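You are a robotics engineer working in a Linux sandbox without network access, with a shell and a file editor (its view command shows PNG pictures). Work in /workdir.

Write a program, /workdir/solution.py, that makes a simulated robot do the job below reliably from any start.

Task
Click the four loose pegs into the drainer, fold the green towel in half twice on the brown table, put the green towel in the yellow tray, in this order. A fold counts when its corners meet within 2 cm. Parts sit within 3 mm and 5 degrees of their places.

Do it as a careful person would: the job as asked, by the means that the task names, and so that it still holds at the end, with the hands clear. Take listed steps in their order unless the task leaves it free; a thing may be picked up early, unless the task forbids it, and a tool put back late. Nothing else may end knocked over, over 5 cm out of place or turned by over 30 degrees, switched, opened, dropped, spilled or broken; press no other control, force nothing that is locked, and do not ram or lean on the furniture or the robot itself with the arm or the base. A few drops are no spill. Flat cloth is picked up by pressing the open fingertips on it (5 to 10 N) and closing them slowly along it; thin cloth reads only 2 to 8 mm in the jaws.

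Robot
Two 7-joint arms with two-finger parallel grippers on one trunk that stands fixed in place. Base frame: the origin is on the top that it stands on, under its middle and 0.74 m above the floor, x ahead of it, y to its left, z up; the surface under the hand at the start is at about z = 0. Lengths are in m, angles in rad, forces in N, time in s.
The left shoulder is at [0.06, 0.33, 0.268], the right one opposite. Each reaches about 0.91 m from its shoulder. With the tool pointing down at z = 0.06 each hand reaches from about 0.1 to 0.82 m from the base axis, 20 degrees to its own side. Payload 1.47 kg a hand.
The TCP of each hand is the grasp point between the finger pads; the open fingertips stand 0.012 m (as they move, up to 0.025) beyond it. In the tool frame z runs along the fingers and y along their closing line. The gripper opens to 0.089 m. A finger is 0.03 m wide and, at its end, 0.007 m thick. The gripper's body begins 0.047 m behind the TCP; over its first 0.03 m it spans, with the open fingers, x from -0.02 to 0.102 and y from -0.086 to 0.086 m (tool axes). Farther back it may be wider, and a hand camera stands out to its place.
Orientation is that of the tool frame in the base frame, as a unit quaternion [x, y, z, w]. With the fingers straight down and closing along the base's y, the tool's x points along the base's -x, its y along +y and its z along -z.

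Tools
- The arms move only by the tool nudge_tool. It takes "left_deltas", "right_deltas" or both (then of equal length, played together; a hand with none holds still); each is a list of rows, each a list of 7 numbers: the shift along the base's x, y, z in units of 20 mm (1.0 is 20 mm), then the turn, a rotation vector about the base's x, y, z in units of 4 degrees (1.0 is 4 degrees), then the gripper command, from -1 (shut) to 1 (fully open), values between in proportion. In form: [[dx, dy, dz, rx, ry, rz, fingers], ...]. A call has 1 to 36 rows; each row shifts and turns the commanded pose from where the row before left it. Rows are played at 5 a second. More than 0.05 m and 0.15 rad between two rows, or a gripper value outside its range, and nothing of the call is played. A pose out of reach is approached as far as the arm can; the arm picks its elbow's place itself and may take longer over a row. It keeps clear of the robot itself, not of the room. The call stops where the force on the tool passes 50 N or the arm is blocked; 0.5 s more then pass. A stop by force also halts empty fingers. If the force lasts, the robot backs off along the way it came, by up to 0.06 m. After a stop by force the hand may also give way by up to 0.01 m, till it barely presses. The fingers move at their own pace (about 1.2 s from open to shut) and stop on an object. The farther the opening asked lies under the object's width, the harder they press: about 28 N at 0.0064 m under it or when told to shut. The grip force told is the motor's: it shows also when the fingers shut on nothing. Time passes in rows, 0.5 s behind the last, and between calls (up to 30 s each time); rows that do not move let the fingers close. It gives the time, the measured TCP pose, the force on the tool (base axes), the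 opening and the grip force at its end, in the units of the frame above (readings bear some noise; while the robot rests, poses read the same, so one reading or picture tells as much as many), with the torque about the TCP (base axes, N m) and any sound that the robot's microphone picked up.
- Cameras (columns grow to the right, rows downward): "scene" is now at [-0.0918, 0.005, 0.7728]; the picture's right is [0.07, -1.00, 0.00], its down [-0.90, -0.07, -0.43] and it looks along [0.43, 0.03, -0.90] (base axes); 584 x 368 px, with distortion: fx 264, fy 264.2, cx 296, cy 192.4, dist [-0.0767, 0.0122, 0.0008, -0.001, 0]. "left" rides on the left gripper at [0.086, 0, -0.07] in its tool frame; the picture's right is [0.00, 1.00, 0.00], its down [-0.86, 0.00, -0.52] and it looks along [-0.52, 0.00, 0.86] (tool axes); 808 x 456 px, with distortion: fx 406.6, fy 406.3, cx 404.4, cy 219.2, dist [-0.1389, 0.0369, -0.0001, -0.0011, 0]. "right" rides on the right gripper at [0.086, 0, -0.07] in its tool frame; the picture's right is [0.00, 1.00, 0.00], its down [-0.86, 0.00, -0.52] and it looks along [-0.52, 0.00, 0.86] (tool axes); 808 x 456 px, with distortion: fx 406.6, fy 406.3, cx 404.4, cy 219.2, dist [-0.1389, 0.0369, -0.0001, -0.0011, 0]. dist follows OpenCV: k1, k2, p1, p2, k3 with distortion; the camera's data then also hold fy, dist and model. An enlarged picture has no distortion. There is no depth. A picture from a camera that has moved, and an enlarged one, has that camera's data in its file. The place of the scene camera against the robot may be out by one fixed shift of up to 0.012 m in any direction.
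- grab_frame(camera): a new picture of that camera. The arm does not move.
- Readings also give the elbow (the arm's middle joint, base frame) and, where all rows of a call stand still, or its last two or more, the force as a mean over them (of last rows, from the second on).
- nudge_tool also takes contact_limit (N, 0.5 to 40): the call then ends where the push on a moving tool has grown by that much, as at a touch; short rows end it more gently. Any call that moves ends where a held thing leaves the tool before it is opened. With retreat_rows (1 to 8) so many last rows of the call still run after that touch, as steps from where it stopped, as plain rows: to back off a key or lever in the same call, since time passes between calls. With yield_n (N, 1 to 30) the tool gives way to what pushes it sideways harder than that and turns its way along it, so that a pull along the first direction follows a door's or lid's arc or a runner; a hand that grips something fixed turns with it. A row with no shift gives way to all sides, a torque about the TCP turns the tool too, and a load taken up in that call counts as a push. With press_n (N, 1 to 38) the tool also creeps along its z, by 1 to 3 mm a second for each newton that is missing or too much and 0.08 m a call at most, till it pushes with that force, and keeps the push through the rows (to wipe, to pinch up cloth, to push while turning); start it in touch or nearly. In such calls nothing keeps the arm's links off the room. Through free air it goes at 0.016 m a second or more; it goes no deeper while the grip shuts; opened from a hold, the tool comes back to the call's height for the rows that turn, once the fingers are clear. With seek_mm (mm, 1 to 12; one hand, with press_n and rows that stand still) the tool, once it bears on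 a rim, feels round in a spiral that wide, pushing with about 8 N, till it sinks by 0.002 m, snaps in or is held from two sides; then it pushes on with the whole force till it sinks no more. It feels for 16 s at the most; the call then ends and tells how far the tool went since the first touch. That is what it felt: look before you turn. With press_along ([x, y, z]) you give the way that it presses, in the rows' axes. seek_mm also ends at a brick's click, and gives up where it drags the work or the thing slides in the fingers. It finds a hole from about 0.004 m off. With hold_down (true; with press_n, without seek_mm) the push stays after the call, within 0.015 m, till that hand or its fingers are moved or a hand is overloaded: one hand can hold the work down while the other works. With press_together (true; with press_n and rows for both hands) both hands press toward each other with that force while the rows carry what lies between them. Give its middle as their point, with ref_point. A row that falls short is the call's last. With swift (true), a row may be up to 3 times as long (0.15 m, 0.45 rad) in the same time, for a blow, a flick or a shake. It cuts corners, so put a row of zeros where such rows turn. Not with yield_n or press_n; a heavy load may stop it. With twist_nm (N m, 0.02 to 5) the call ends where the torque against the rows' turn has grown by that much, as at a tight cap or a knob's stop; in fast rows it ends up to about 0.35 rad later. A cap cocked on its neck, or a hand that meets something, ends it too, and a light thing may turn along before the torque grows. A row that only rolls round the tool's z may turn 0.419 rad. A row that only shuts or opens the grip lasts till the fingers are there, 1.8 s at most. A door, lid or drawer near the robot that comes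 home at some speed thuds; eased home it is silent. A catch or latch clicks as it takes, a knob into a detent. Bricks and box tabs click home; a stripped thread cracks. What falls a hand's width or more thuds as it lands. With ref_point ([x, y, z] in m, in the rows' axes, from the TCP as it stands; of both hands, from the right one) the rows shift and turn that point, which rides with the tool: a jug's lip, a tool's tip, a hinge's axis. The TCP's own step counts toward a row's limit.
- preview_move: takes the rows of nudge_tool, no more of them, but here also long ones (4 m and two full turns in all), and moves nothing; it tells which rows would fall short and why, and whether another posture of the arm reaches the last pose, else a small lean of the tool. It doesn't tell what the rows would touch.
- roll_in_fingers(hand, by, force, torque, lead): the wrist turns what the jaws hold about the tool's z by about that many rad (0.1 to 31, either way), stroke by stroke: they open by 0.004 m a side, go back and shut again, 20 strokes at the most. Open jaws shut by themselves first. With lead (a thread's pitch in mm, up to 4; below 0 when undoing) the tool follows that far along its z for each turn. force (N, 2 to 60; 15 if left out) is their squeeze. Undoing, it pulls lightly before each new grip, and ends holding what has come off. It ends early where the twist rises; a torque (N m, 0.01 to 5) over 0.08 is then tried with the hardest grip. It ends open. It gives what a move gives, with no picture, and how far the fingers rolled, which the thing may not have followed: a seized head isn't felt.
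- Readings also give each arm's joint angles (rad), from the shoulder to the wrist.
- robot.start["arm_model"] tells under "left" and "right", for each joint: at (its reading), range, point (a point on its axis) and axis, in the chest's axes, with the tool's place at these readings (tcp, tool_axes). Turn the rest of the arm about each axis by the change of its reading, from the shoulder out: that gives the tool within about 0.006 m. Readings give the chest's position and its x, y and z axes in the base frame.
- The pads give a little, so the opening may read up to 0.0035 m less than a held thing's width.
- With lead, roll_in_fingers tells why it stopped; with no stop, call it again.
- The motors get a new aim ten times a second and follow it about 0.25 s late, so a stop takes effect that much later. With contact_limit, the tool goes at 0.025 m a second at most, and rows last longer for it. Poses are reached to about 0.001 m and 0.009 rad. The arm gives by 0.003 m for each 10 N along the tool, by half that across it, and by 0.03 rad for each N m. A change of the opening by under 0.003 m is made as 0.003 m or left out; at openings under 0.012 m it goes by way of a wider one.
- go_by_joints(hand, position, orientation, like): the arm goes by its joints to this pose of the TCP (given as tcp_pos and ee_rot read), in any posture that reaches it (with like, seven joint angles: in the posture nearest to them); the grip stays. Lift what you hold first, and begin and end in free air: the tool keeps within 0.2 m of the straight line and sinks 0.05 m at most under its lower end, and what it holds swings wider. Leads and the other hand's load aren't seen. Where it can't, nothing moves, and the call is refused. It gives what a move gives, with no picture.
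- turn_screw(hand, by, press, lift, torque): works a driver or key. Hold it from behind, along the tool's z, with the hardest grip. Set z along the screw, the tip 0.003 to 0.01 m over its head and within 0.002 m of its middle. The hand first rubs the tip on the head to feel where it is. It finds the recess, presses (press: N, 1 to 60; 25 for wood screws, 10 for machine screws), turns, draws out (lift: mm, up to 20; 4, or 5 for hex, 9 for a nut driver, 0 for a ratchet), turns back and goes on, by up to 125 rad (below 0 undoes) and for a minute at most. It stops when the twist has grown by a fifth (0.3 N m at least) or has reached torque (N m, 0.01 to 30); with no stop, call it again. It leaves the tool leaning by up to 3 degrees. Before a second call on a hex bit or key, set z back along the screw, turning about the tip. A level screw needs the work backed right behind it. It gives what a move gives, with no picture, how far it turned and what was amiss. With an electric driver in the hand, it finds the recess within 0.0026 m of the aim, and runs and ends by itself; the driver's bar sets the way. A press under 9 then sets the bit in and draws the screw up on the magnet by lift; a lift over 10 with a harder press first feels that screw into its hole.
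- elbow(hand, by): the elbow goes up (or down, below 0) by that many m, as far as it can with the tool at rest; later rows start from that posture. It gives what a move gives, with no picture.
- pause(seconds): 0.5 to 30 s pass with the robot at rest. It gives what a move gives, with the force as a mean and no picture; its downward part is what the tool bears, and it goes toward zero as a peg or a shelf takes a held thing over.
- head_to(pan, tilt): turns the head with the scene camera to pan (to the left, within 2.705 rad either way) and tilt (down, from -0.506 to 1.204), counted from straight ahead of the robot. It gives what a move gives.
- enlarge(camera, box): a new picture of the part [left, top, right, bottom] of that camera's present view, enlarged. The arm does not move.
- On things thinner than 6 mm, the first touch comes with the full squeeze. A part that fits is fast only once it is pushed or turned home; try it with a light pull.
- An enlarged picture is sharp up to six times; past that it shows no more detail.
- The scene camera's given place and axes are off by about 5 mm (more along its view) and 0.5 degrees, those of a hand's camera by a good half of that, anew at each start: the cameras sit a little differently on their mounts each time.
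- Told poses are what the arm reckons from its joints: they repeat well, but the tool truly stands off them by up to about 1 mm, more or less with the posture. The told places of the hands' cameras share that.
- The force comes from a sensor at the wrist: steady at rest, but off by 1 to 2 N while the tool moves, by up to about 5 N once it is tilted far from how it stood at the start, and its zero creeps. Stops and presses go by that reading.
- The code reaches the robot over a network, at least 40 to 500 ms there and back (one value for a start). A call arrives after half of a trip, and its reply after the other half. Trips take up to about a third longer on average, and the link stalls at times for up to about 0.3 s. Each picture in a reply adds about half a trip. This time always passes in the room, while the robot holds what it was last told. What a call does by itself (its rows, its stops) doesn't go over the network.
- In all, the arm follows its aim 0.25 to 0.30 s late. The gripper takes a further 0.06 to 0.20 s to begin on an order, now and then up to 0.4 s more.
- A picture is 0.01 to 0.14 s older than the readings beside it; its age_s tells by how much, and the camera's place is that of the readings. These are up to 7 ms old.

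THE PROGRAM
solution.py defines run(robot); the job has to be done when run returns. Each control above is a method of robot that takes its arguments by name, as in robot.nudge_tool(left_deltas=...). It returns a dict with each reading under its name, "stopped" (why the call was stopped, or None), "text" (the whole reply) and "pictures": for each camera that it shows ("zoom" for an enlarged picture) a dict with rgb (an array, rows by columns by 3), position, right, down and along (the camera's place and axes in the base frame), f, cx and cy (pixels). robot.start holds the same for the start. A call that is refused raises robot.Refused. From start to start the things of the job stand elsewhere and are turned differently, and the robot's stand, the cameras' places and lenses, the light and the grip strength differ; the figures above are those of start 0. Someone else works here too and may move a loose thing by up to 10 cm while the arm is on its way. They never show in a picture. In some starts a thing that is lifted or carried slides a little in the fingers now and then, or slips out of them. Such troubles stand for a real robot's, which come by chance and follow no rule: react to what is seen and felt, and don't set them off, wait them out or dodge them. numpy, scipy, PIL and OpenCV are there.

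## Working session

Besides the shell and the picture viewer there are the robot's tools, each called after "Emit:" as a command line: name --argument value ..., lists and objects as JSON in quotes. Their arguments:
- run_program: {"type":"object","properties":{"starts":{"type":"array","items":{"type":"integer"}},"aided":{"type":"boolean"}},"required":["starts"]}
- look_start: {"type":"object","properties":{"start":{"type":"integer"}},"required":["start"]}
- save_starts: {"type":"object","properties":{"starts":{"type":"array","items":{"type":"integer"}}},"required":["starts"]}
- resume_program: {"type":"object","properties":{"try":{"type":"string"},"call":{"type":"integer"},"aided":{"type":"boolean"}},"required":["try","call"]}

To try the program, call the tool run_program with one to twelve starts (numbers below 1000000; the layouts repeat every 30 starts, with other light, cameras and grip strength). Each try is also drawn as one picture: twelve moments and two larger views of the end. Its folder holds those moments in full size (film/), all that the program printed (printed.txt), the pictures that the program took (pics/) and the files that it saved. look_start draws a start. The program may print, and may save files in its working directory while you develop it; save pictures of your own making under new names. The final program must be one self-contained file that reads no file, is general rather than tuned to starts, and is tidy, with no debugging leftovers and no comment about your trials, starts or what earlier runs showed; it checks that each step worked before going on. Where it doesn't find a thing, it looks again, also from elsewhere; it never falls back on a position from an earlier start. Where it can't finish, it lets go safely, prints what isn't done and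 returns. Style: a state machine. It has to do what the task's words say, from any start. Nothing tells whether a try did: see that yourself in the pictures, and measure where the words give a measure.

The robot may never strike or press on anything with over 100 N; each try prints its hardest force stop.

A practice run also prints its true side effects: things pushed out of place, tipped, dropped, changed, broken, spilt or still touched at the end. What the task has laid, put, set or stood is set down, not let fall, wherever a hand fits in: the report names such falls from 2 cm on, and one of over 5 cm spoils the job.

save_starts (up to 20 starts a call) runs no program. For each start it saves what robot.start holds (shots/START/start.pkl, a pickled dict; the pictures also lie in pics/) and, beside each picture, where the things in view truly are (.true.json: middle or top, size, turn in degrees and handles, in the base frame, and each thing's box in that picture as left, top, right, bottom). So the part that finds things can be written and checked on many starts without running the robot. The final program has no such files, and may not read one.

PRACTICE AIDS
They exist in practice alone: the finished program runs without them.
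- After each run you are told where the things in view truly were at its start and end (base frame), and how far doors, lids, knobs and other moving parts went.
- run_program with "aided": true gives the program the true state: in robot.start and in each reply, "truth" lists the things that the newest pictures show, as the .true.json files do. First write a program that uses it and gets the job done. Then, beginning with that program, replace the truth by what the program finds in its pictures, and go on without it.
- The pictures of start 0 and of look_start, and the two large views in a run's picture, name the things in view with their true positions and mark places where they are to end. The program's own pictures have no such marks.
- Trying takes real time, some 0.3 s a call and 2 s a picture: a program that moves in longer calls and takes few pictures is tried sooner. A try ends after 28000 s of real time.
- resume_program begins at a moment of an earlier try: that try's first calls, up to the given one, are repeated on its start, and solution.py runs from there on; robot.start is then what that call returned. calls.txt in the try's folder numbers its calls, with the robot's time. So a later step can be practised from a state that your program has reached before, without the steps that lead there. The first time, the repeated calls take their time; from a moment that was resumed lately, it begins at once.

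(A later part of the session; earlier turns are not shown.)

```bash
cd /workdir; cat src/30_things* src/40_towel* src/50_job*
```

```text
# ---------------------------------------------------------------- finding the rigid things
TABLE_SIZE = np.array([0.69, 1.29])
TRAY_SIZE, TRAY_RIM, TRAY_FLOOR = np.array([0.26, 0.20]), 0.022, 0.004
PLATE_SIZE, PLATE_TOP, RACK_SIZE = np.array([0.17, 0.115]), 0.012, np.array([0.135, 0.08])
SOCKETS = np.array([(x, y) for x in (-0.056, 0.0, 0.056) for y in (-0.0288, 0.0288)])
SOCKET_RIM, SOCKET_RADIUS = 0.0315, 0.0095
BLOCK_SIZE, BLOCK_TOP = np.array([0.09, 0.09]), 0.02
SLOTS = np.array(list(itertools.product((-0.025, 0.025), repeat=2)))
PEG_LENGTH, PEG_STUB, COLLAR_RADIUS = 0.095, 0.014, 0.009
ROOM = ((-0.15, -0.95), (0.72, 0.95))


class Box(namedtuple("Box", "centre yaw size")):
    """A rectangle on the table."""

    def place(self, local):
        return self.centre + np.asarray(local) @ np.array([direction(self.yaw), across(direction(self.yaw))])

    def local(self, xy):
        return (np.asarray(xy)[..., :2] - self.centre) @ np.array([direction(self.yaw), across(direction(self.yaw))]).T

    def outside(self, xy):
        """How far points lie outside it; below zero inside."""
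        over = np.abs(self.local(xy)) - self.size / 2
        return np.linalg.norm(np.maximum(over, 0), axis=-1) + np.minimum(over.max(-1), 0)


def placed(poses, points, tangents):
    """An outline given in a thing's own axes, at each of many poses (x, y, yaw)."""
    turns = Rotation.from_rotvec(poses[:, 2:] * UP).as_matrix().transpose(0, 2, 1)
    return points @ turns + at(poses[:, None, :2], 0.0), tangents @ turns


def box_outline(size, z, count):
    shares = np.linspace(-0.42, 0.42, count)
    ways = [(side * np.eye(2)[k], np.eye(2)[1 - k]) for k in (0, 1) for side in (-0.5, 0.5)]
    return (np.array([at((out + share * way) * size, z) for out, way in ways for share in shares]),
            np.array([at(way, 0.0) for _, way in ways for _ in shares]))


def ring_outline(radius, z, count=12):
    spokes = direction(np.arange(count) * 2 * np.pi / count)
    return at(radius * spokes, z), at(across(spokes), 0.0)


def joined(outlines):
    return tuple(np.concatenate(part, -2) for part in zip(*outlines))


def outline_score(views, outline):
    return lambda poses: np.mean([view.edge_match(*placed(poses, *outline)).mean(-1) for view in views], 0)


def blueness(view):
    red, green, blue = view.colours
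    return np.clip(((blue - (red + green) / 2) / (blue + red + 25) - 0.15) / 0.2, 0, 1)


def yellowness(view):
    red, green, blue = view.colours
    hue = (green - blue) / (np.abs(red - blue) + 5)
    return np.clip((hue - 0.6) / 0.1, 0, 1) * (hue < 1.15) * np.clip((green - blue - 45) / 30, 0, 1)


def evidence(views, measure, grid, z):
    return np.max([view.sample(measure(view), grid.level(z)) for view in views], 0)


def best_match(values, grid, pattern, yaws):
    """The pose (x, y, yaw) at which a pattern, a function of a thing's own x and y, best matches a map."""
    reach = Grid((-0.2, -0.2), (0.2, 0.2), grid.step)
    found = []
    for yaw in yaws:
        kernel = pattern(Box(reach.xy.mean((0, 1)), yaw, None).local(reach.xy)).astype(np.float32)
        scores = cv2.filter2D(values, -1, kernel / kernel[kernel > 0].sum(), borderType=cv2.BORDER_CONSTANT)
        _, score, _, cell = cv2.minMaxLoc(scores)
        found.append((score, *grid.place(cell), yaw))
    return np.array(max(found)[1:]), max(found)[0]


def woodness(view):
    red, green, blue = view.colours
    return ((red > 1.15 * green) & (green > 1.05 * blue) & (red > 60)).astype(np.float32)


def find_table(views):
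    """The table's outline: edges with wood on their inner side."""
    outline, within = box_outline(TABLE_SIZE, 0.0, 40), box_outline(TABLE_SIZE - 0.03, 0.0, 40)
    centre = np.zeros(3)
    for axis, low, high in ((1, -0.45, 0.45), (0, 0.0, 0.38), (1, -0.45, 0.45)):
        trials = np.tile(centre, (int((high - low) / 0.0015), 1))
        trials[:, axis] = np.linspace(low, high, len(trials))
        centre = trials[np.argmax(sum((view.edge_match(*placed(trials, *outline))
                                       * view.sample(woodness(view), placed(trials, *within)[0])).mean(-1)
                                      for view in views))]
    return Box(centre[:2], 0.0, TABLE_SIZE)


def find_tray(views, table):
    grid = Grid(*ROOM, 0.005)
    yellow = evidence(views, yellowness, grid, 0.012) * (table.outside(grid.xy) < 0.02)

    def pattern(xy):
        outside = Box(np.zeros(2), 0.0, TRAY_SIZE).outside(xy)
        return (outside < 0) - 1.0 * ((outside > 0.005) & (outside < 0.03))

    pose, score = best_match(yellow, grid, pattern, np.radians(np.arange(0, 180, 4)))
    if score < 0.4:
        return None
    pose, _ = climb(outline_score(views, box_outline(TRAY_SIZE, TRAY_RIM, 12)), pose, (0.002, 0.002, 0.02), 2, 3)
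    return Box(pose[:2], pose[2], TRAY_SIZE)


def socket_outline(middle=(0.0, 0.0)):
    points, tangents = joined([ring_outline(SOCKET_RADIUS, SOCKET_RIM), ring_outline(0.0052, SOCKET_RIM - 0.0015, 8),
                               ring_outline(SOCKET_RADIUS, PLATE_TOP, 8)])
    return points + at(middle, 0.0), tangents


def find_drainer(views, table):
    grid = Grid(*ROOM, 0.0025)
    blue = evidence(views, blueness, grid, 0.022) * (table.outside(grid.xy) < 0)

    def pattern(xy):
        nearest = np.linalg.norm(xy[..., None, :] - SOCKETS, axis=-1).min(-1)
        return (nearest < 0.008) - 0.3 * ((nearest > 0.022) & (nearest < 0.03))

    pose, score = best_match(blue, grid, pattern, np.radians(np.arange(0, 180, 5)))
    if score < 0.3:
        return None
    return max((fit_drainer(views, Box(pose[:2] + step * direction(pose[2]), pose[2], PLATE_SIZE))
                for step in np.unique(SOCKETS[:, 0])), key=lambda found: found[1])[0]


def fit_drainer(views, near):
    """The drainer where it lies within a few mm of near, and how well it shows."""
    outline = joined([box_outline(PLATE_SIZE, PLATE_TOP, 16)] + [socket_outline(middle) for middle in SOCKETS])
    pose, score = climb(outline_score(views, outline), (*near.centre, near.yaw), (0.0015, 0.0015, 0.02), 3, 3)
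    return Box(pose[:2], pose[2], PLATE_SIZE), score


def fit_socket(view, near):
    """The middle of an empty socket that lies within a few mm of near, and how well it shows."""
    score = outline_score([view], socket_outline())
    return climb(lambda xy: score(at(xy, 0.0)), near, (0.0006, 0.0006), 3, 8)


def peg_match(view, feet, axes=UP):
    """How well the view shows pegs with their collars' undersides at feet and their shafts along axes."""
    feet, axes = (part[..., None, :] for part in np.broadcast_arrays(feet, axes))
    side = unit(np.cross(axes, view.position - feet))
    front = np.cross(side, axes)

    def arc(height, radius, half, count):
        angles = np.radians(np.linspace(-half, half, count))[:, None]
        return (feet + height * axes + radius * (np.cos(angles) * front + np.sin(angles) * side),
                np.cos(angles) * side - np.sin(angles) * front)

    heights = np.linspace(0.018, 0.088, 7)[:, None]
    shaft = [(feet + heights * axes + sign * (0.0066 - 0.009 * heights) * side, axes + 0 * heights) for sign in (-1, 1)]
    parts = shaft + [arc(PEG_LENGTH - 0.001, -0.0056, 105, 8), arc(0.004, COLLAR_RADIUS, 100, 6),
                     arc(0.0, COLLAR_RADIUS, 60, 4)]
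    return view.edge_match(*joined(parts)).mean(-1)


def fit_peg(views, near, z, reach=0.004):
    """The place of an upright peg with its collar at height z, within reach of near, and how well it shows."""
    return climb(lambda xy: np.mean([peg_match(view, at(xy, z)) for view in views], 0), near,
                 (0.0008, 0.0008), 3, int(reach / 0.0008))


def find_block(view, table, drainer):
    """The peg block, the pegs in it (the clearest first) and how well it shows; bright peg tops lead to it."""
    grid = Grid(*ROOM, 0.0015)
    top = view.sample(np.log(view.colours[2] + 20), grid.level(BLOCK_TOP + PEG_LENGTH), np.nan)
    spots = np.nan_to_num(cv2.GaussianBlur(top, (0, 0), 2) - cv2.GaussianBlur(top, (0, 0), 4.5))
    spots *= (table.outside(grid.xy) < 0) & (drainer.outside(grid.xy) > 0.01)
    leads = sorted((fit_peg([view], xy, BLOCK_TOP, 0.003) for xy in grid.place(peaks(spots, 5, 60))),
                   key=lambda lead: -lead[1])[:8]
    if not leads:
        return None, [], 0.0
    rim = outline_score([view], box_outline(BLOCK_SIZE, BLOCK_TOP, 10))
    hole, hole_run = ring_outline(0.0058, 0.0)

    def slots(poses):
        places = placed(poses, at(SLOTS, BLOCK_TOP), at(SLOTS, 0.0))[0]
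        return peg_match(view, places), view.edge_match(places[..., None, :] + hole, hole_run).mean(-1)

    def score(poses):
        return 0.4 * rim(poses) + 0.6 * np.maximum(*slots(poses)).mean(-1)

    yaws = np.radians(np.arange(0, 360, 2.0))
    trials = np.concatenate([at(xy - np.linalg.norm(SLOTS[0]) * direction(yaws + np.pi / 4), yaws) for xy, _ in leads])
    pose, quality = climb(score, trials[score(trials).argmax()], (0.001, 0.001, 0.02), 3)
    block = Box(pose[:2], pose[2], BLOCK_SIZE)
    filled, empty = (part[0] for part in slots(pose[None]))
    return block, [block.place(SLOTS[k]) for k in np.argsort(-filled) if filled[k] > max(empty[k], 0.15)], quality


def socket_freeness(views, middle):
    """From 0 to 1: how much of a socket's blue rim, which a peg's collar would cover, the best view shows."""
    rim = ring_outline(0.0055, SOCKET_RIM)[0] + at(middle, 0.0)
    return max(view.sample(blueness(view), rim).mean() for view in views)
# ---------------------------------------------------------------- seeing the towel
Corner = namedtuple("Corner", "tip inward flaw")


def disc(radius):
    cells = int(round(radius))
    return cv2.getStructuringElement(cv2.MORPH_ELLIPSE, (2 * cells + 1, 2 * cells + 1))


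class Cloth:
    """The towel's outline on the table as one view shows it: its green, and the pale stripes next to that."""

    def __init__(self, view, low, high, step=0.0015, z=0.002):
        self.grid = grid = Grid(low, high, step)
        pixels = view.project(grid.level(z))
        self.seen = view.shows(pixels, 1)
        red, green, blue = (sample(plane, pixels) for plane in view.colours)
        tint = (green - red) / (green + red + 10)
        core = (tint > 0.06) & (green > 1.08 * blue) & (green > 22)
        core = cv2.morphologyEx(core.astype(np.uint8), cv2.MORPH_OPEN, disc(0.002 / step))
        beyond = cv2.distanceTransform(1 - core, cv2.DIST_L2, 3) * step
        wood = tint[(beyond < 0.06) & (tint < -0.06) & (blue > 0.35 * green)]
        pale = (tint > (0.52 * np.median(wood) if wood.size else -0.06)) & (blue > 0.52 * green) & (green > 45)
        mask = (core | (pale & (beyond < 0.016))).astype(np.uint8)
        mask = cv2.morphologyEx(cv2.morphologyEx(mask, cv2.MORPH_CLOSE, disc(0.002 / step)), cv2.MORPH_OPEN, disc(1))
        outline = max(cv2.findContours(mask, cv2.RETR_EXTERNAL, cv2.CHAIN_APPROX_NONE)[0], key=cv2.contourArea,
                      default=np.zeros((1, 1, 2), np.int32))
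        self.mask = cv2.drawContours(np.zeros_like(mask), [outline], 0, 1, cv2.FILLED)
        self.cells = outline[:, 0]
        self.outline = grid.place(self.cells)
        self.area = self.mask.sum() * step ** 2

    def covers(self, xy):
        return sample(self.mask, self.grid.cell(xy)) > 0

    def middle(self, near, radius):
        """The middle of the cloth within radius of a place; None if there is little of it."""
        within = np.linalg.norm(self.grid.xy - near, axis=-1) < radius
        covered = self.grid.xy[within & (self.mask > 0)]
        return covered.mean(0) if len(covered) > 0.15 * within.sum() else None

    def angles(self, radius):
        """At each point of the outline: the angle that the cloth fills within radius, and which way it lies."""
        kernel = disc(radius / self.grid.step).astype(np.float32)
        offsets = np.arange(len(kernel), dtype=np.float32) - len(kernel) // 2
        columns, rows = self.cells.T

        def summed(weights, image):
            return cv2.filter2D(image.astype(np.float32), -1, weights, borderType=cv2.BORDER_CONSTANT)[rows, columns]

        return (2 * np.pi * summed(kernel / kernel.sum(), self.mask | ~self.seen),
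                np.arctan2(summed(kernel * offsets[:, None], self.mask), summed(kernel * offsets, self.mask)))

    def branch(self, index, way, reach):
        """The line (a point, its way from the tip, its roughness) that the outline follows from one of its points."""
        points = self.outline[(index + way * np.arange(1 + len(self.outline) // 2)) % len(self.outline)]
        away = np.maximum.accumulate(np.linalg.norm(points - points[0], axis=1))
        part = points[(away > 0.01) & (away < reach)]
        if len(part) < 3:
            return points[0], np.zeros(2), 1.0
        _, spreads, (along, _) = np.linalg.svd(part - part.mean(0), full_matrices=False)
        return part.mean(0), along * np.sign(along @ (part[-1] - points[0])), spreads[1] / np.sqrt(len(part))

    def corner_at(self, index, inward, reach=0.05):
        """A corner's flaw is near 0 where two straight edges meet square in a sharp tip, and over 2 where not."""
        tip = self.outline[index]
        (a, way_a, rough_a), (b, way_b, rough_b) = (self.branch(index, way, reach) for way in (1, -1))
        skew = abs(way_a @ way_b)
        if skew > 0.6 or max(rough_a, rough_b) > 0.004:
            return Corner(tip, inward, 8.0)
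        meeting = a + way_a * np.linalg.solve(np.transpose([way_a, -way_b]), b - a)[0]
        blunt = np.linalg.norm(self.outline - meeting, axis=1).min()
        flaw = skew / 0.14 + (rough_a + rough_b) / 0.002 + blunt / 0.005
        if flaw < 2.5:
            tip, inward = self.outline[np.linalg.norm(self.outline - meeting, axis=1).argmin()], heading(way_a + way_b)
        return Corner(tip, float(inward), float(min(flaw, 8.0)))

    def corners(self, radius=0.03, widest=np.radians(150)):
        """The outline's corners, the sharpest first."""
        angles, inward = self.angles(radius)
        found = []
        for k in np.argsort(angles):
            near = np.linalg.norm(self.outline - self.outline[k], axis=1) < 0.6 * radius
            if angles[k] > widest:
                break
            if angles[k] <= angles[near].min() and not near[found].any():
                found.append(k)
        return [self.corner_at(k, inward[k]) for k in found]

    def box(self):
        """The smallest rectangle round the outline, its longer side first."""
        centre, size, angle = cv2.minAreaRect(self.outline.astype(np.float32))
        return Box(np.array(centre), np.radians(angle + 90 * (size[1] > size[0])), np.sort(size)[::-1])
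# ---------------------------------------------------------------- the job: looking round
def lookout(hand, x=0.42, y=0.28):
    return Pose(np.array([x, y * SIDE[hand], 0.38]), 0.0, np.radians([12, 0]))


class Worker:
    """What all states share: the arms, what has been found, and looking round."""

    def __init__(self, robot):
        self.arms = Arms(robot)
        self.table = self.tray = self.drainer = self.block = self.head_view = None
        self.calibrated = set()

    def begin(self):
        for hand in sorted(HANDS, key=lambda hand: -abs(self.arms.place(hand)[1])):
            self.arms.take_posture(hand, lookout(hand))
        self.arms.call("head_to", pan=0.0, tilt=1.12)
        return self.survey

    def calibrated_look(self, hand):
        """A picture with the fingers open, which also tells how the camera sits if that isn't known yet."""
        arms = self.arms
        picture = arms.picture(hand)
        mount = None if hand in self.calibrated else find_mount(View(picture))
        if mount is not None:
            arms.mount[hand] = mount
            self.calibrated.add(hand)
        return hand_view(picture, arms.place(hand), arms.mount[hand])

    def look_round(self, x=0.42, y=0.28):
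        """Pictures of the whole table from both hands, with open and with shut fingers, and from the head."""
        arms = self.arms
        for hand in HANDS:
            if distance(arms.place(hand), lookout(hand, x, y).p) > 0.01 or arms.opening(hand) < 0.085:
                arms.swing_to(hand, lookout(hand, x, y), opening=MAX_OPENING)
        arms.grip({hand: MAX_OPENING for hand in HANDS})
        views = [self.calibrated_look(hand) for hand in HANDS]
        arms.grip({hand: 0.012 for hand in HANDS})
        return views + [arms.look(camera) for camera in (*HANDS, "scene")]

    def note_drainer(self, drainer):
        """Keeps the drainer's pose, its sockets numbered as before."""
        if self.drainer is not None and abs(wrap(drainer.yaw - self.drainer.yaw)) > np.pi / 2:
            drainer = drainer._replace(yaw=drainer.yaw + np.pi)
        self.drainer = drainer

    def survey_things(self):
        """Finds the table and what stands on it, looking again from elsewhere if something is missed."""
        for spot in ((0.42, 0.28), (0.36, 0.17), (0.40, 0.38)):
            views = self.look_round(*spot)
            self.table = self.table or find_table(views)
            tray, drainer = find_tray(views, self.table), find_drainer(views[:-1], self.table)
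            if tray and drainer:
                self.tray, self.head_view = tray, views[-1]
                self.note_drainer(drainer)
                return views
        raise Setback("the tray or the drainer was not found")
```

```bash
cd /workdir; cat src/55_pegs* src/58_room* src/90_run*; cat dev/rec.py dev/x_cloth.py dev/res.py dev/build.py dev/lg.sh
```

```text
# ---------------------------------------------------------------- the job: the pegs
PEG_GRIP = 0.092            # TCP above the collar's underside: the top is held, the hand clears other pegs
CARRY_Z, PEG_OPENING = 0.26, 0.03
PEG_LEANS, PEG_TURNS = np.radians([-15, -7, 0]), np.radians([0, 25, -25, 50, -50, 75, -75, 100, -100])


class PegWorker(Worker):
    """The states that take the pegs from the block and click them into the drainer."""

    def __init__(self, robot):
        super().__init__(robot)
        self.free_sockets = None
        self.hand, self.lean, self.turn = None, PEG_LEANS[0], 0.0

    def over(self, xy, z, outward=0.0):
        """The peg hand above a place; with no turn its camera is on the far side from the arm's base."""
        az = radial(self.hand, xy) + self.turn
        return Pose(at(xy + outward * direction(az), z), az, self.lean * direction(az))

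    def choose_attitude(self, way, leans=None, turns=PEG_TURNS):
        """Sets the first lean and turn with which the hand can go the way."""
        for self.turn, self.lean in itertools.product(turns, [self.lean] if leans is None else leans):
            poses = way()
            if self.arms.reachable({self.hand: swing(self.hand, self.arms.pose(self.hand), poses[0]) + poses[1:]}):
                return poses
        raise Setback("the hand cannot get there")

    def view_from_above(self, xy, z, outward, leans=None, **options):
        self.arms.swing_to(self.hand, *self.choose_attitude(lambda: [self.over(xy, z, outward)], leans), **options)

    def survey(self):
        views = self.survey_things()
        block, pegs, quality = max((find_block(view, self.table, self.drainer) for view in views),
                                   key=lambda found: found[2])
        if quality < 0.25 or not pegs:
            raise Setback("no peg was found")
        self.block = block
        self.hand = min(HANDS, key=lambda hand: max(distance(BASE[hand], box.centre) for box in (block, self.drainer)))
        return self.fetch_peg if self.free_sockets is not None else self.count_sockets

    def count_sockets(self):
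        views = []
        for outward in (0.10, 0.05):
            self.view_from_above(self.drainer.centre, CARRY_Z, outward, PEG_LEANS, opening=MAX_OPENING)
            views.append(self.calibrated_look(self.hand))
        self.follow_drainer(views)
        freeness = [socket_freeness(views, middle) for middle in self.drainer.place(SOCKETS)]
        note("freeness", np.round(freeness, 2))
        self.free_sockets = [k for k, value in enumerate(freeness) if value > 0.5]
        return self.fetch_peg

    def follow_drainer(self, views):
        """Finds the drainer afresh in close pictures; it may have been moved."""
        drainer, score = fit_drainer(views, self.drainer)
        note("drainer", score, drainer.centre - self.drainer.centre)
        if score < 0.2:
            drainer = find_drainer(views, self.table) or find_drainer([self.arms.look("scene")], self.table)
        if drainer is None:
            raise Setback("the drainer was not found")
        self.note_drainer(drainer)

    def fetch_peg(self):
        arms, hand = self.arms, self.hand
        if not self.free_sockets:
            return self.pegs_done
        self.view_from_above(self.block.centre, 0.21, 0.04, PEG_LEANS, opening=MAX_OPENING)
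        block, pegs, quality = find_block(arms.look(hand), self.table, self.drainer)
        note("block", quality, len(pegs))
        if quality < 0.25 or not pegs:
            raise Setback("the block is no longer where it was")
        self.block, peg = block, pegs[0]
        nearest = min(distance(socket, BASE[hand]) for socket in self.drainer.place(SOCKETS[self.free_sockets]))
        arms.asked[hand] = PEG_OPENING
        self.choose_attitude(lambda: [self.over(peg, z) for z in (0.165, BLOCK_TOP + PEG_GRIP - 0.012, CARRY_Z)],
                             PEG_LEANS[:1] if nearest < 0.19 else PEG_LEANS)
        arms.go(hand, self.over(peg, 0.165), step=0.02)
        peg, score = fit_peg([arms.look(hand)], peg, BLOCK_TOP)
        note("peg", peg, score, np.degrees(self.lean))
        if score < 0.25:
            return self.again(self.fetch_peg, "the peg is no longer where it was")
        if arms.go(hand, self.over(peg, 0.15), self.over(peg, BLOCK_TOP + PEG_GRIP), contact_limit=6):
            raise Setback("the fingers met something above the peg")
        arms.grip({hand: 0.0})
        if not self.holds_peg():
            raise Setback("the fingers missed the peg")
        arms.go(hand, self.over(peg, 0.14), step=0.012)
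        arms.go(hand, self.over(peg, CARRY_Z), step=0.03)
        return self.seat_peg

    def holds_peg(self):
        return 0.008 < self.arms.opening(self.hand) < 0.016

    def seat_peg(self):
        arms, hand = self.arms, self.hand
        self.view_from_above(self.drainer.centre, CARRY_Z, 0.07, step=0.035)
        self.follow_drainer([arms.look(hand)])
        socket = self.drainer.place(SOCKETS[self.free_sockets[0]])
        others = np.delete(self.drainer.place(SOCKETS), self.free_sockets, 0) - socket
        sights = direction(radial(hand, socket) + PEG_TURNS)
        hidden = np.any((sights @ others.T > 0) & (sights @ others.T < 0.085) & (np.abs(across(sights) @ others.T) < 0.02), 1)
        way = self.choose_attitude(lambda: [self.over(socket, z) for z in (CARRY_Z, 0.165, 0.112)],
                                   turns=PEG_TURNS[~hidden])
        arms.go(hand, *way[:2], step=0.03)
        if not self.holds_peg():
            raise Setback("the peg slipped out")
        view = arms.look(hand)
        socket, score = fit_socket(view, socket)
        tcp = arms.place(hand)
        (hang,), _ = climb(lambda hangs: peg_match(view, tcp - hangs * UP), (PEG_GRIP + 0.01,), (0.001,), 3, 15)
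        seated = SOCKET_RIM + hang
        note("socket", socket, score, "held", hang, np.degrees(self.turn))
        if score < 0.25:
            arms.go(hand, self.over(tcp[:2], CARRY_Z))
            return self.again(self.seat_peg, "the socket is no longer where it was")
        arms.go(hand, self.over(socket, 0.16), self.over(socket, seated), contact_limit=4)
        arms.heard = ""
        arms.press(hand, 8, 5)
        note("first", arms.place(hand) - at(socket, seated), arms.heard)
        if arms.place(hand)[2] > seated + 0.01:
            arms.press(hand, 10, 4, seek_mm=6)
            socket = arms.place(hand)[:2]
            note("seek", arms.place(hand) - at(socket, seated), arms.heard, arms.reading["text"][:200])
        shifted = np.zeros(2)
        for force in (17, 24, 30):
            if "snap" in arms.heard:
                break
            drift = socket - arms.place(hand)[:2]
            arms.press(hand, force, 7, drift)
            shifted += drift
            note("press", force, arms.place(hand) - at(socket, seated), arms.heard)
        clicked = "snap" in arms.heard
        arms.press(hand, 1.5, 5, -shifted)
        note("relief", arms.place(hand) - at(socket, seated), arms.force(hand))
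        if not clicked:
            raise Setback("the peg did not click")
        self.free_sockets.pop(0)
        arms.grip({hand: PEG_OPENING})
        arms.go(hand, arms.shifted(hand, 0.09 * UP), step=0.03)
        return self.fetch_peg
# ---------------------------------------------------------------- the job: room for the towel
CLEAR_Z = 0.19              # at this height the fingers clear the drainer's pegs
PATCH = np.array([0.28, 0.45])      # the free table that the towel needs
RIM_GRIP_Z, RIM_OPENING = 0.036, 0.026


def spread_over(box):
    return box.place(box.size * np.array(list(itertools.product(np.linspace(-0.5, 0.5, 13), repeat=2))))


class RoomMaker(Worker):
    """Chooses a free patch of table for the towel; slides the tray out of it and, later, back."""

    def __init__(self, robot):
        super().__init__(robot)
        self.far = self.mid = self.tray_home = None

    def spot(self, ahead, left, z):
        """A place counted from the middle of the patch's far edge."""
        return np.array([self.far + ahead, self.mid + left, z])

    def park(self, *hands):
        """Takes empty hands up and out of the head's view of the patch."""
        arms = self.arms
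        rests = {hand: easy(hand, (0.36, SIDE[hand] * max(SIDE[hand] * self.mid + 0.38, 0.22), 0.26), 0.0) for hand in hands}
        ways = {hand: self.route(hand, rest) for hand, rest in rests.items() if distance(arms.place(hand), rest.p) > 0.01}
        if ways:
            arms.travel(ways)
        for hand in hands:
            if abs(arms.reading[hand + "_joint angles"][2]) > 0.5:
                note("posture", hand, arms.reading[hand + "_joint angles"])
                arms.take_posture(hand, rests[hand])

    def route(self, hand, goal):
        """A way over everything that stands on the table, to a pose or, if that is low, to above it."""
        start, end = (pose if pose.p[2] > CLEAR_Z else easy(hand, at(pose.p, CLEAR_Z), pose.az)
                      for pose in (self.arms.pose(hand), goal))
        return [start] + swing(hand, start, end, 4)

    def tray_hand(self):
        return "left" if self.tray.centre[1] > self.drainer.centre[1] else "right"

    def tray_place(self, patch):
        """The nearest place for the tray that is outside the patch and handy for its arm; or None."""
        base, outline = BASE[self.tray_hand()], spread_over(self.tray)
        shifts = sorted(itertools.product(np.arange(0, 0.16, 0.015), SIDE[self.tray_hand()] * np.arange(0, 0.36, 0.015)),
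                        key=lambda shift: np.hypot(*shift))
        for shift in np.array(shifts):
            moved = self.tray._replace(centre=self.tray.centre + shift)
            if (patch.outside(outline + shift).min() > 0 and distance(moved.centre, base) > 0.268
                    and self.table.outside(outline + shift).max() < 0.03
                    and (not shift.any() or moved.outside(base) > 0.085)):
                return moved
        return None

    def make_room(self):
        self.far = min(self.table.centre[0] + TABLE_SIZE[0] / 2 - 0.045, 0.44)
        fixed = np.concatenate([spread_over(box) for box in (self.drainer, self.block)])
        plans = []
        for mid in np.arange(-0.33, 0.335, 0.01):
            patch = Box(np.array([self.far - 0.11, mid]), 0.0, PATCH)
            between = (mid - self.drainer.centre[1]) * SIDE[self.tray_hand()] > 0
            place = between and patch.outside(fixed).min() > 0 and self.tray_place(patch)
            if place:
                slide = distance(place.centre, self.tray.centre)
                elbow_room = min(patch.outside(spread_over(self.drainer)).min(), 0.015)
                plans.append((abs(mid) + 0.3 * slide + 0.08 * (slide > 0) - 3 * elbow_room, mid, place))
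        if not plans:
            raise Setback("there is no room for the towel")
        _, self.mid, place = min(plans, key=lambda plan: plan[0])
        note("plan", self.far, self.mid, "tray", self.tray.centre, "->", place.centre)
        if distance(place.centre, self.tray.centre) > 0:
            self.slide_tray(place.centre)
        return self.take_corner

    def look_at_tray(self):
        """Finds the tray afresh with the hand's camera; gives the view."""
        hand = self.tray_hand()
        for outward in (0.08, 0.14):
            place = self.tray.centre + outward * direction(radial(hand, self.tray.centre))
            place[1] = np.clip(place[1], *(self.table.centre[1] + np.array([-0.55, 0.55])))
            self.arms.go(hand, *self.route(hand, easy(hand, at(place, 0.33))), opening=MAX_OPENING)
            view = self.arms.look(hand)
            tray = find_tray([view], self.table)
            if tray:
                self.tray = tray
                return view
        raise Setback("the tray is no longer where it was")

    def slide_tray(self, goal):
        """Takes the tray by its rim, where the towel is not in the way, and slides it to the goal."""
        arms, hand = self.arms, self.tray_hand()
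        view = self.look_at_tray()
        self.tray_home = self.tray_home or self.tray
        shift = goal - self.tray.centre
        way = [np.zeros(2), shift * ((1, 0) if shift[0] > 0 else (0, 1)), shift]
        towel = Cloth(view, self.tray.centre - 0.24, self.tray.centre + 0.24, 0.002, z=0.012)
        grips = []
        for axis, sign, share, turn in itertools.product((0, 1), (-1, 1), (-0.25, 0.0, 0.25), (-1, 1)):
            xy = self.tray.place((TRAY_SIZE - 0.004) * np.roll((sign / 2, share), axis))
            az = self.tray.yaw + (axis + turn) * np.pi / 2
            reaches = [distance(xy + step, BASE[hand]) for step in way]
            twist = max(abs(wrap(az - radial(hand, xy + step))) for step in way)
            ends = [Box(xy + step, az, None).place([(0.105, 0.0), (0.0, 0.07), (0.0, -0.07)]) for step in way]
            if 0.225 < min(reaches) and max(reaches) < 0.66 and twist < 2.1 and self.has_room(np.concatenate(ends)):
                free = np.linalg.norm(towel.outline - xy, axis=1).min() * (-1 if towel.covers(xy) else 1)
                grips.append((min(free, 0.04) - 0.01 * abs(share) - 0.002 * twist, xy, az))
        if not grips:
            raise Setback("the tray's rim cannot be reached")
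        _, xy, az = max(grips, key=lambda grip: grip[0])
        arms.go(hand, easy(hand, at(xy, 0.15), az), Pose(at(xy, 0.06), az), opening=RIM_OPENING)
        if arms.go(hand, Pose(at(xy, RIM_GRIP_Z), az), contact_limit=5):
            raise Setback("the fingers met something at the tray's rim")
        arms.grip({hand: 0.0})
        note("rim", xy, az, arms.opening(hand), arms.force(hand))
        if not 0.0005 < arms.opening(hand) < 0.008:
            raise Setback("the fingers missed the tray's rim")
        arms.go(hand, *(Pose(at(xy + step, RIM_GRIP_Z + 0.001), az) for step in way[1:]), step=0.012)
        note("slid", arms.force(hand))
        arms.grip({hand: RIM_OPENING})
        arms.go(hand, arms.shifted(hand, 0.1 * UP), step=0.03)
        self.tray = self.tray._replace(centre=goal)
        self.look_at_tray()
        note("tray now", self.tray.centre - goal, self.tray.yaw)
        if distance(self.tray.centre, goal) > 0.02:
            raise Setback("the tray did not follow")

    def has_room(self, points):
        """Whether parts of a low hand may be there: clear of the drainer's pegs and of walls behind the table."""
        return (self.drainer._replace(size=RACK_SIZE).outside(points).min() > 0 and points[:, 0].max() < 0.59
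                and np.abs(points[:, 1] - self.table.centre[1]).max() < TABLE_SIZE[1] / 2)
# ---------------------------------------------------------------- the state machine
class Job(PegWorker):
    setbacks = 0

    def again(self, state, why):
        note("AGAIN", why)
        self.setbacks += 1
        return state if self.setbacks < 4 else None

    def pegs_done(self):
        print("pegs done")
        return None

    def work(self, state):
        while state:
            note("state", state.__name__)
            try:
                state = state()
            except Setback as setback:
                print("setback:", setback)
                note("SETBACK", setback)
                self.setbacks += 1
                if self.arms.opening(self.hand or "left") > 0.005 and self.arms.asked[self.hand or "left"] == 0 or self.setbacks > 1:
                    return
                self.arms.go(self.hand, self.arms.pose(self.hand)._replace(p=at(self.arms.place(self.hand), CARRY_Z)))
                state = self.survey


def run(robot):
    job = Job(robot)
    job.work(job.begin)
# development recorder: note() log + every view pickled
import pickle as _pk, os as _os
_log=open('log.txt','w'); _n=[0,0.0,0]
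def _fmt(x):
    if isinstance(x,(float,np.floating)): return f'{x:.4g}'
    if isinstance(x,np.ndarray): return np.array2string(x,precision=4,suppress_small=True,separator=',',max_line_width=999).replace(' ','').replace('\n','')
    if isinstance(x,(tuple,list)): return '('+' '.join(_fmt(y) for y in x)+')'
    if isinstance(x,dict): return '{'+' '.join(f'{k}:{_fmt(y)}' for k,y in x.items())+'}'
    return str(x)
def note(*a): print(f'c{_n[2]} t{_n[1]:.0f} v{_n[0]}',*map(_fmt,a),file=_log,flush=True)
_call=Arms.call
def _rec_call(self,control,**kw):
    _n[2]+=1
    r=_call(self,control,**kw); _n[1]=r.get('t',_n[1])
    if r.get('heard') and control!='x': note('heard',r['heard'])
    if r.get('stopped') and 'as much as' not in r['stopped']: note('stopped',r['stopped'])
    if control in('grab_frame','enlarge'):
        _n[0]+=1; cam=kw['camera']; pic=dict(list(r['pictures'].values())[0]); pic['rgb']=cv2.imencode('.jpg',np.ascontiguousarray(pic['rgb']),[cv2.IMWRITE_JPEG_QUALITY,97,cv2.IMWRITE_JPEG_SAMPLING_FACTOR,cv2.IMWRITE_JPEG_SAMPLING_FACTOR_444])[1]
        with open('views.pkl','ab') as f: _pk.dump(dict(n=_n[0],call=_n[2],cam=cam,zoom=control=='enlarge',pic=pic,mount=self.mount.get(cam),tcp={h:self.place(h) for h in HANDS},pose={h:tuple(self.pose(h)) for h in HANDS},w={h:self.opening(h) for h in HANDS},truth=r.get('truth')),f)
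    return r
Arms.call=_rec_call
def own_corners(arms):
    return _last.get('own')
_last={}
_call2=Arms.call
def _truth_call(self,control,**kw):
    r=_call2(self,control,**kw)
    for t in r.get('truth') or []:
        if 'own_corners' in t and control in('grab_frame','enlarge'): _last['own']=np.array(t['own_corners']); _last['t']=t
    return r
Arms.call=_truth_call
def note_truth(arms):
    if 'own' in _last: note('  TRUTH',_last['own'],'open',_last['t'].get('lies_open'),'top',_last['t'].get('top_z'),'tcp',[arms.place(h) for h in HANDS])
def true_near(corner):
    if corner is None or 'own' not in _last: return ''
    d=np.linalg.norm(_last['own'][:,:2]-corner.tip,axis=1); return f'true#{d.argmin()} {d.min()*1000:.0f}mm z{_last["own"][d.argmin(),2]:.3f}'
import time as _tm; _t0=_tm.time()
import time as _tm, traceback, base64; _t0=_tm.time()
RESUME=None
def _plain(v): return ('Box',tuple(v)) if isinstance(v,Box) else v
class Dev(Job,Folder):
    n=0
    def pegs_done(self): return self.make_room
    def put_down(self):
        for h in HANDS: self.firm_up(h)
        held=[h for h in HANDS if self.holds(h)]
        if len(held)==2: self.together(self.abreast(-.04,min(self.span(),.3),.25),self.abreast(-.15,min(self.span(),.3),.07),step=.03)
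        elif held:
            self.holder=held[0]; self.let_go(OTHER[held[0]]); self.park(OTHER[held[0]]); return self.lift_towel
        self.let_go(*HANDS); return self.take_corner
    def dump(self,state):
        d={k:_plain(v) for k,v in self.__dict__.items() if k not in('arms','head_view')}
        with open('states.pkl','ab') as f: _pk.dump(dict(call=_n[2],state=state.__name__,job=d,mount=self.arms.mount,asked=dict(self.arms.asked)),f)
    def restore(self):
        s=_pk.loads(base64.b64decode(RESUME)); _n[2]=s['call']
        self.__dict__.update({k:Box(*v[1]) if isinstance(v,tuple) and v[0]=='Box' else v for k,v in s['job'].items()})
        self.arms.mount,self.arms.asked=s['mount'],s['asked']; self.n=0
        self.arms.call('pause',seconds=.5); self.head_view=self.arms.look('scene'); return getattr(self,s['state'])
    def go_on(self,state):
        t0=_n[1]
        while state:
            note('state',state.__name__,int(_tm.time()-_t0)); self.dump(state)
            try: state=state()
            except Setback as s:
                note('SETBACK',s); self.arms.look('scene'); note_truth(self.arms); self.n+=1
                if self.n>2 or self.far is None or state.__name__ in('make_room','carry','tidy_up','fold_twice') or 'limit' in str(s) or 'blocked' in str(s): return
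                state=self.put_down
            except Exception: note(traceback.format_exc()); return
            if _n[1]-t0>LIMIT and state and state.__name__ not in('fold_once','fold_twice','carry','take_edge','tidy_up'): return
    def survey(self):
        nxt=super().survey()
        return self.make_room if self.table.centre[0]>.25 and SKIP_FLIPPED_PEGS else nxt
SKIP_FLIPPED_PEGS=True; LIMIT=450
def run(robot):
    j=Dev(robot); j.go_on(j.restore() if RESUME else j.begin)
# res.py RUN_startS STATE [k] : appends the job's state at the k-th entry of STATE to solution.py; prints the call to resume from
import sys,pickle,base64
S=[]
with open(f'/workdir/runs/{sys.argv[1]}/states.pkl','rb') as f:
    while True:
        try: S.append(pickle.load(f))
        except EOFError: break
s=[s for s in S if s['state']==sys.argv[2]][int(sys.argv[3]) if len(sys.argv)>3 else -1]
open('/workdir/solution.py','a').write(f'\nRESUME={base64.b64encode(pickle.dumps(s))!r}\n'); print('call',s['call'])
import glob,sys,os
# build.py [extra files...] : concatenates src/*.py (+ extras) into solution.py ; --only N keeps files with prefix < N
args=sys.argv[1:]; lim=100; out='/workdir/solution.py'
if args and args[0]=='--only': lim=int(args[1]); args=args[2:]
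if args and args[0]=='--out': out=args[1]; args=args[2:]
fs=[f for f in sorted(glob.glob('/workdir/src/*.py')) if int(os.path.basename(f)[:2])<lim]+args
open(out,'w').write('\n\n'.join(open(f).read().rstrip('\n')+'\n' for f in fs))
#!/bin/bash
# lg.sh RUN [grep-pattern to keep] [width]
for d in /workdir/runs/$1_start*; do echo "== ${d##*/}"; grep -E "${2:-.}" $d/log.txt | sed 's/ tcp .*//; s/\b0\.\([0-9]\)/.\1/g; s/; the commanded.*//' | cut -c1-${3:-170}; done
```

```bash
cd /workdir; cat dev/vw.py; cat dev/mock2.py
```

```text
# vw.py cols width run:n,n,n run:n ...  -> view/a.png  (true corners marked when known)
from sv import *; from mont import *
ns=load_src(); ims=[];lab=[]; w=int(sys.argv[2])
for a in sys.argv[3:]:
    run,ns_=a.split(':'); R=recs(run); idx=[]
    for n in ns_.split(','): idx+=list(range(int(n.split('-')[0]),int(n.split('-')[-1])+1))
    for n in idx:
        if n in R:
            im=R[n]['pic']['rgb'][:,:,::-1].copy(); k=w/im.shape[1]; im=cv2.resize(im,(w,int(k*im.shape[0])),interpolation=cv2.INTER_AREA)
            for t in R[n].get('truth') or []:
                if 'own_corners' in t:
                    for i,p in enumerate(view_of(ns,R[n]).project(np.array(t['own_corners']))*k):
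                        if abs(p).max()<3000: p=tuple(int(v) for v in p); cv2.circle(im,p,3,(0,0,255),-1); cv2.putText(im,str(i),(p[0]+4,p[1]),0,.45,(255,255,255),1)
            ims.append(im); lab.append(f"{run.split('start')[-1]}:{n} {R[n]['cam']}")
cv2.imwrite('/workdir/view/a.png',mont(ims,int(sys.argv[1]),lab))
# dry run of the cloth states on a kinematic mock with a synthetic top-down picture per state
import sys,os,pickle,runpy,numpy as np,cv2
sys.argv=[sys.argv[0],sys.argv[1] if len(sys.argv)>1 else '20']
src=open('/workdir/dev/mock.py').read().split("runpy.run_path")[0]; exec(src)
from layouts import layouts,boxes
ns=runpy.run_path('/workdir/solution.py'); ns=ns['run'].__globals__
rb=Robot(); j=(ns.get('Dev') or ns['Job'])(rb); j.table,j.tray,j.drainer,j.block=boxes(ns,layouts()[S]); j.far,j.mid=.44,-.08
j.tray_home=j.tray; j.tray=j.tray._replace(centre=j.tray.centre+(.015,-.045))
shape={}
def pic():
    im=np.full((1400,1400,3),(170,115,70),np.uint8); v=dict(rgb=im,position=[.3,0,1.],right=[0,-1,0],down=[-1,0,0],along=[0,0,-1],f=1000.,cx=700,cy=700)
    V=ns['View'](v); q=np.array([(1,1),(1,-1),(-1,-1),(-1,1)])/2
    cv2.fillPoly(im,[V.project(ns['at'](j.tray.place(j.tray.size*q),.022)).astype(np.int32)],(200,180,20))
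    b=shape['b']; cv2.fillPoly(im,[V.project(ns['at'](b.place(b.size*q),0.)).astype(np.int32)],(50,130,70)); return ns['View'](v)
j.arms.look=lambda c:pic(); j.arms.enlarge=lambda *a:pic()
def B(x,y,a,w,h): return ns['Box'](np.array([j.far+x,j.mid+y]),a,np.array([w,h]))
flat=B(-.11,0,0,.22,.37); strip=B(-.067,0,0,.135,.37); packet=B(-.067,-.0925,0,.135,.185)
for name,b in [('take_corner',B(-.15,0,.3,.2,.1)),('lift_towel',flat),('lay_out',flat),('take_corner',B(-.15,0,.3,.2,.1)),('take_tail',B(-.06,-.05,.78,.12,.12)),('open_up',B(-.1,.05,.78,.14,.14)),('open_up',flat),('take_edge',flat),('fold_once',flat),('fold_twice',strip),('carry',packet),('tidy_up',j.tray._replace(size=np.array([.185,.135])))]+[(n,flat) for n in os.environ.get('MORE','').split()]:
    shape['b']=b
    if not hasattr(j,name): print(name,'missing'); continue
    try: r=getattr(j,name)(); print(name,'->',r and r.__name__)
    except ns['Setback'] as e: print(name,'SETBACK',e)
```

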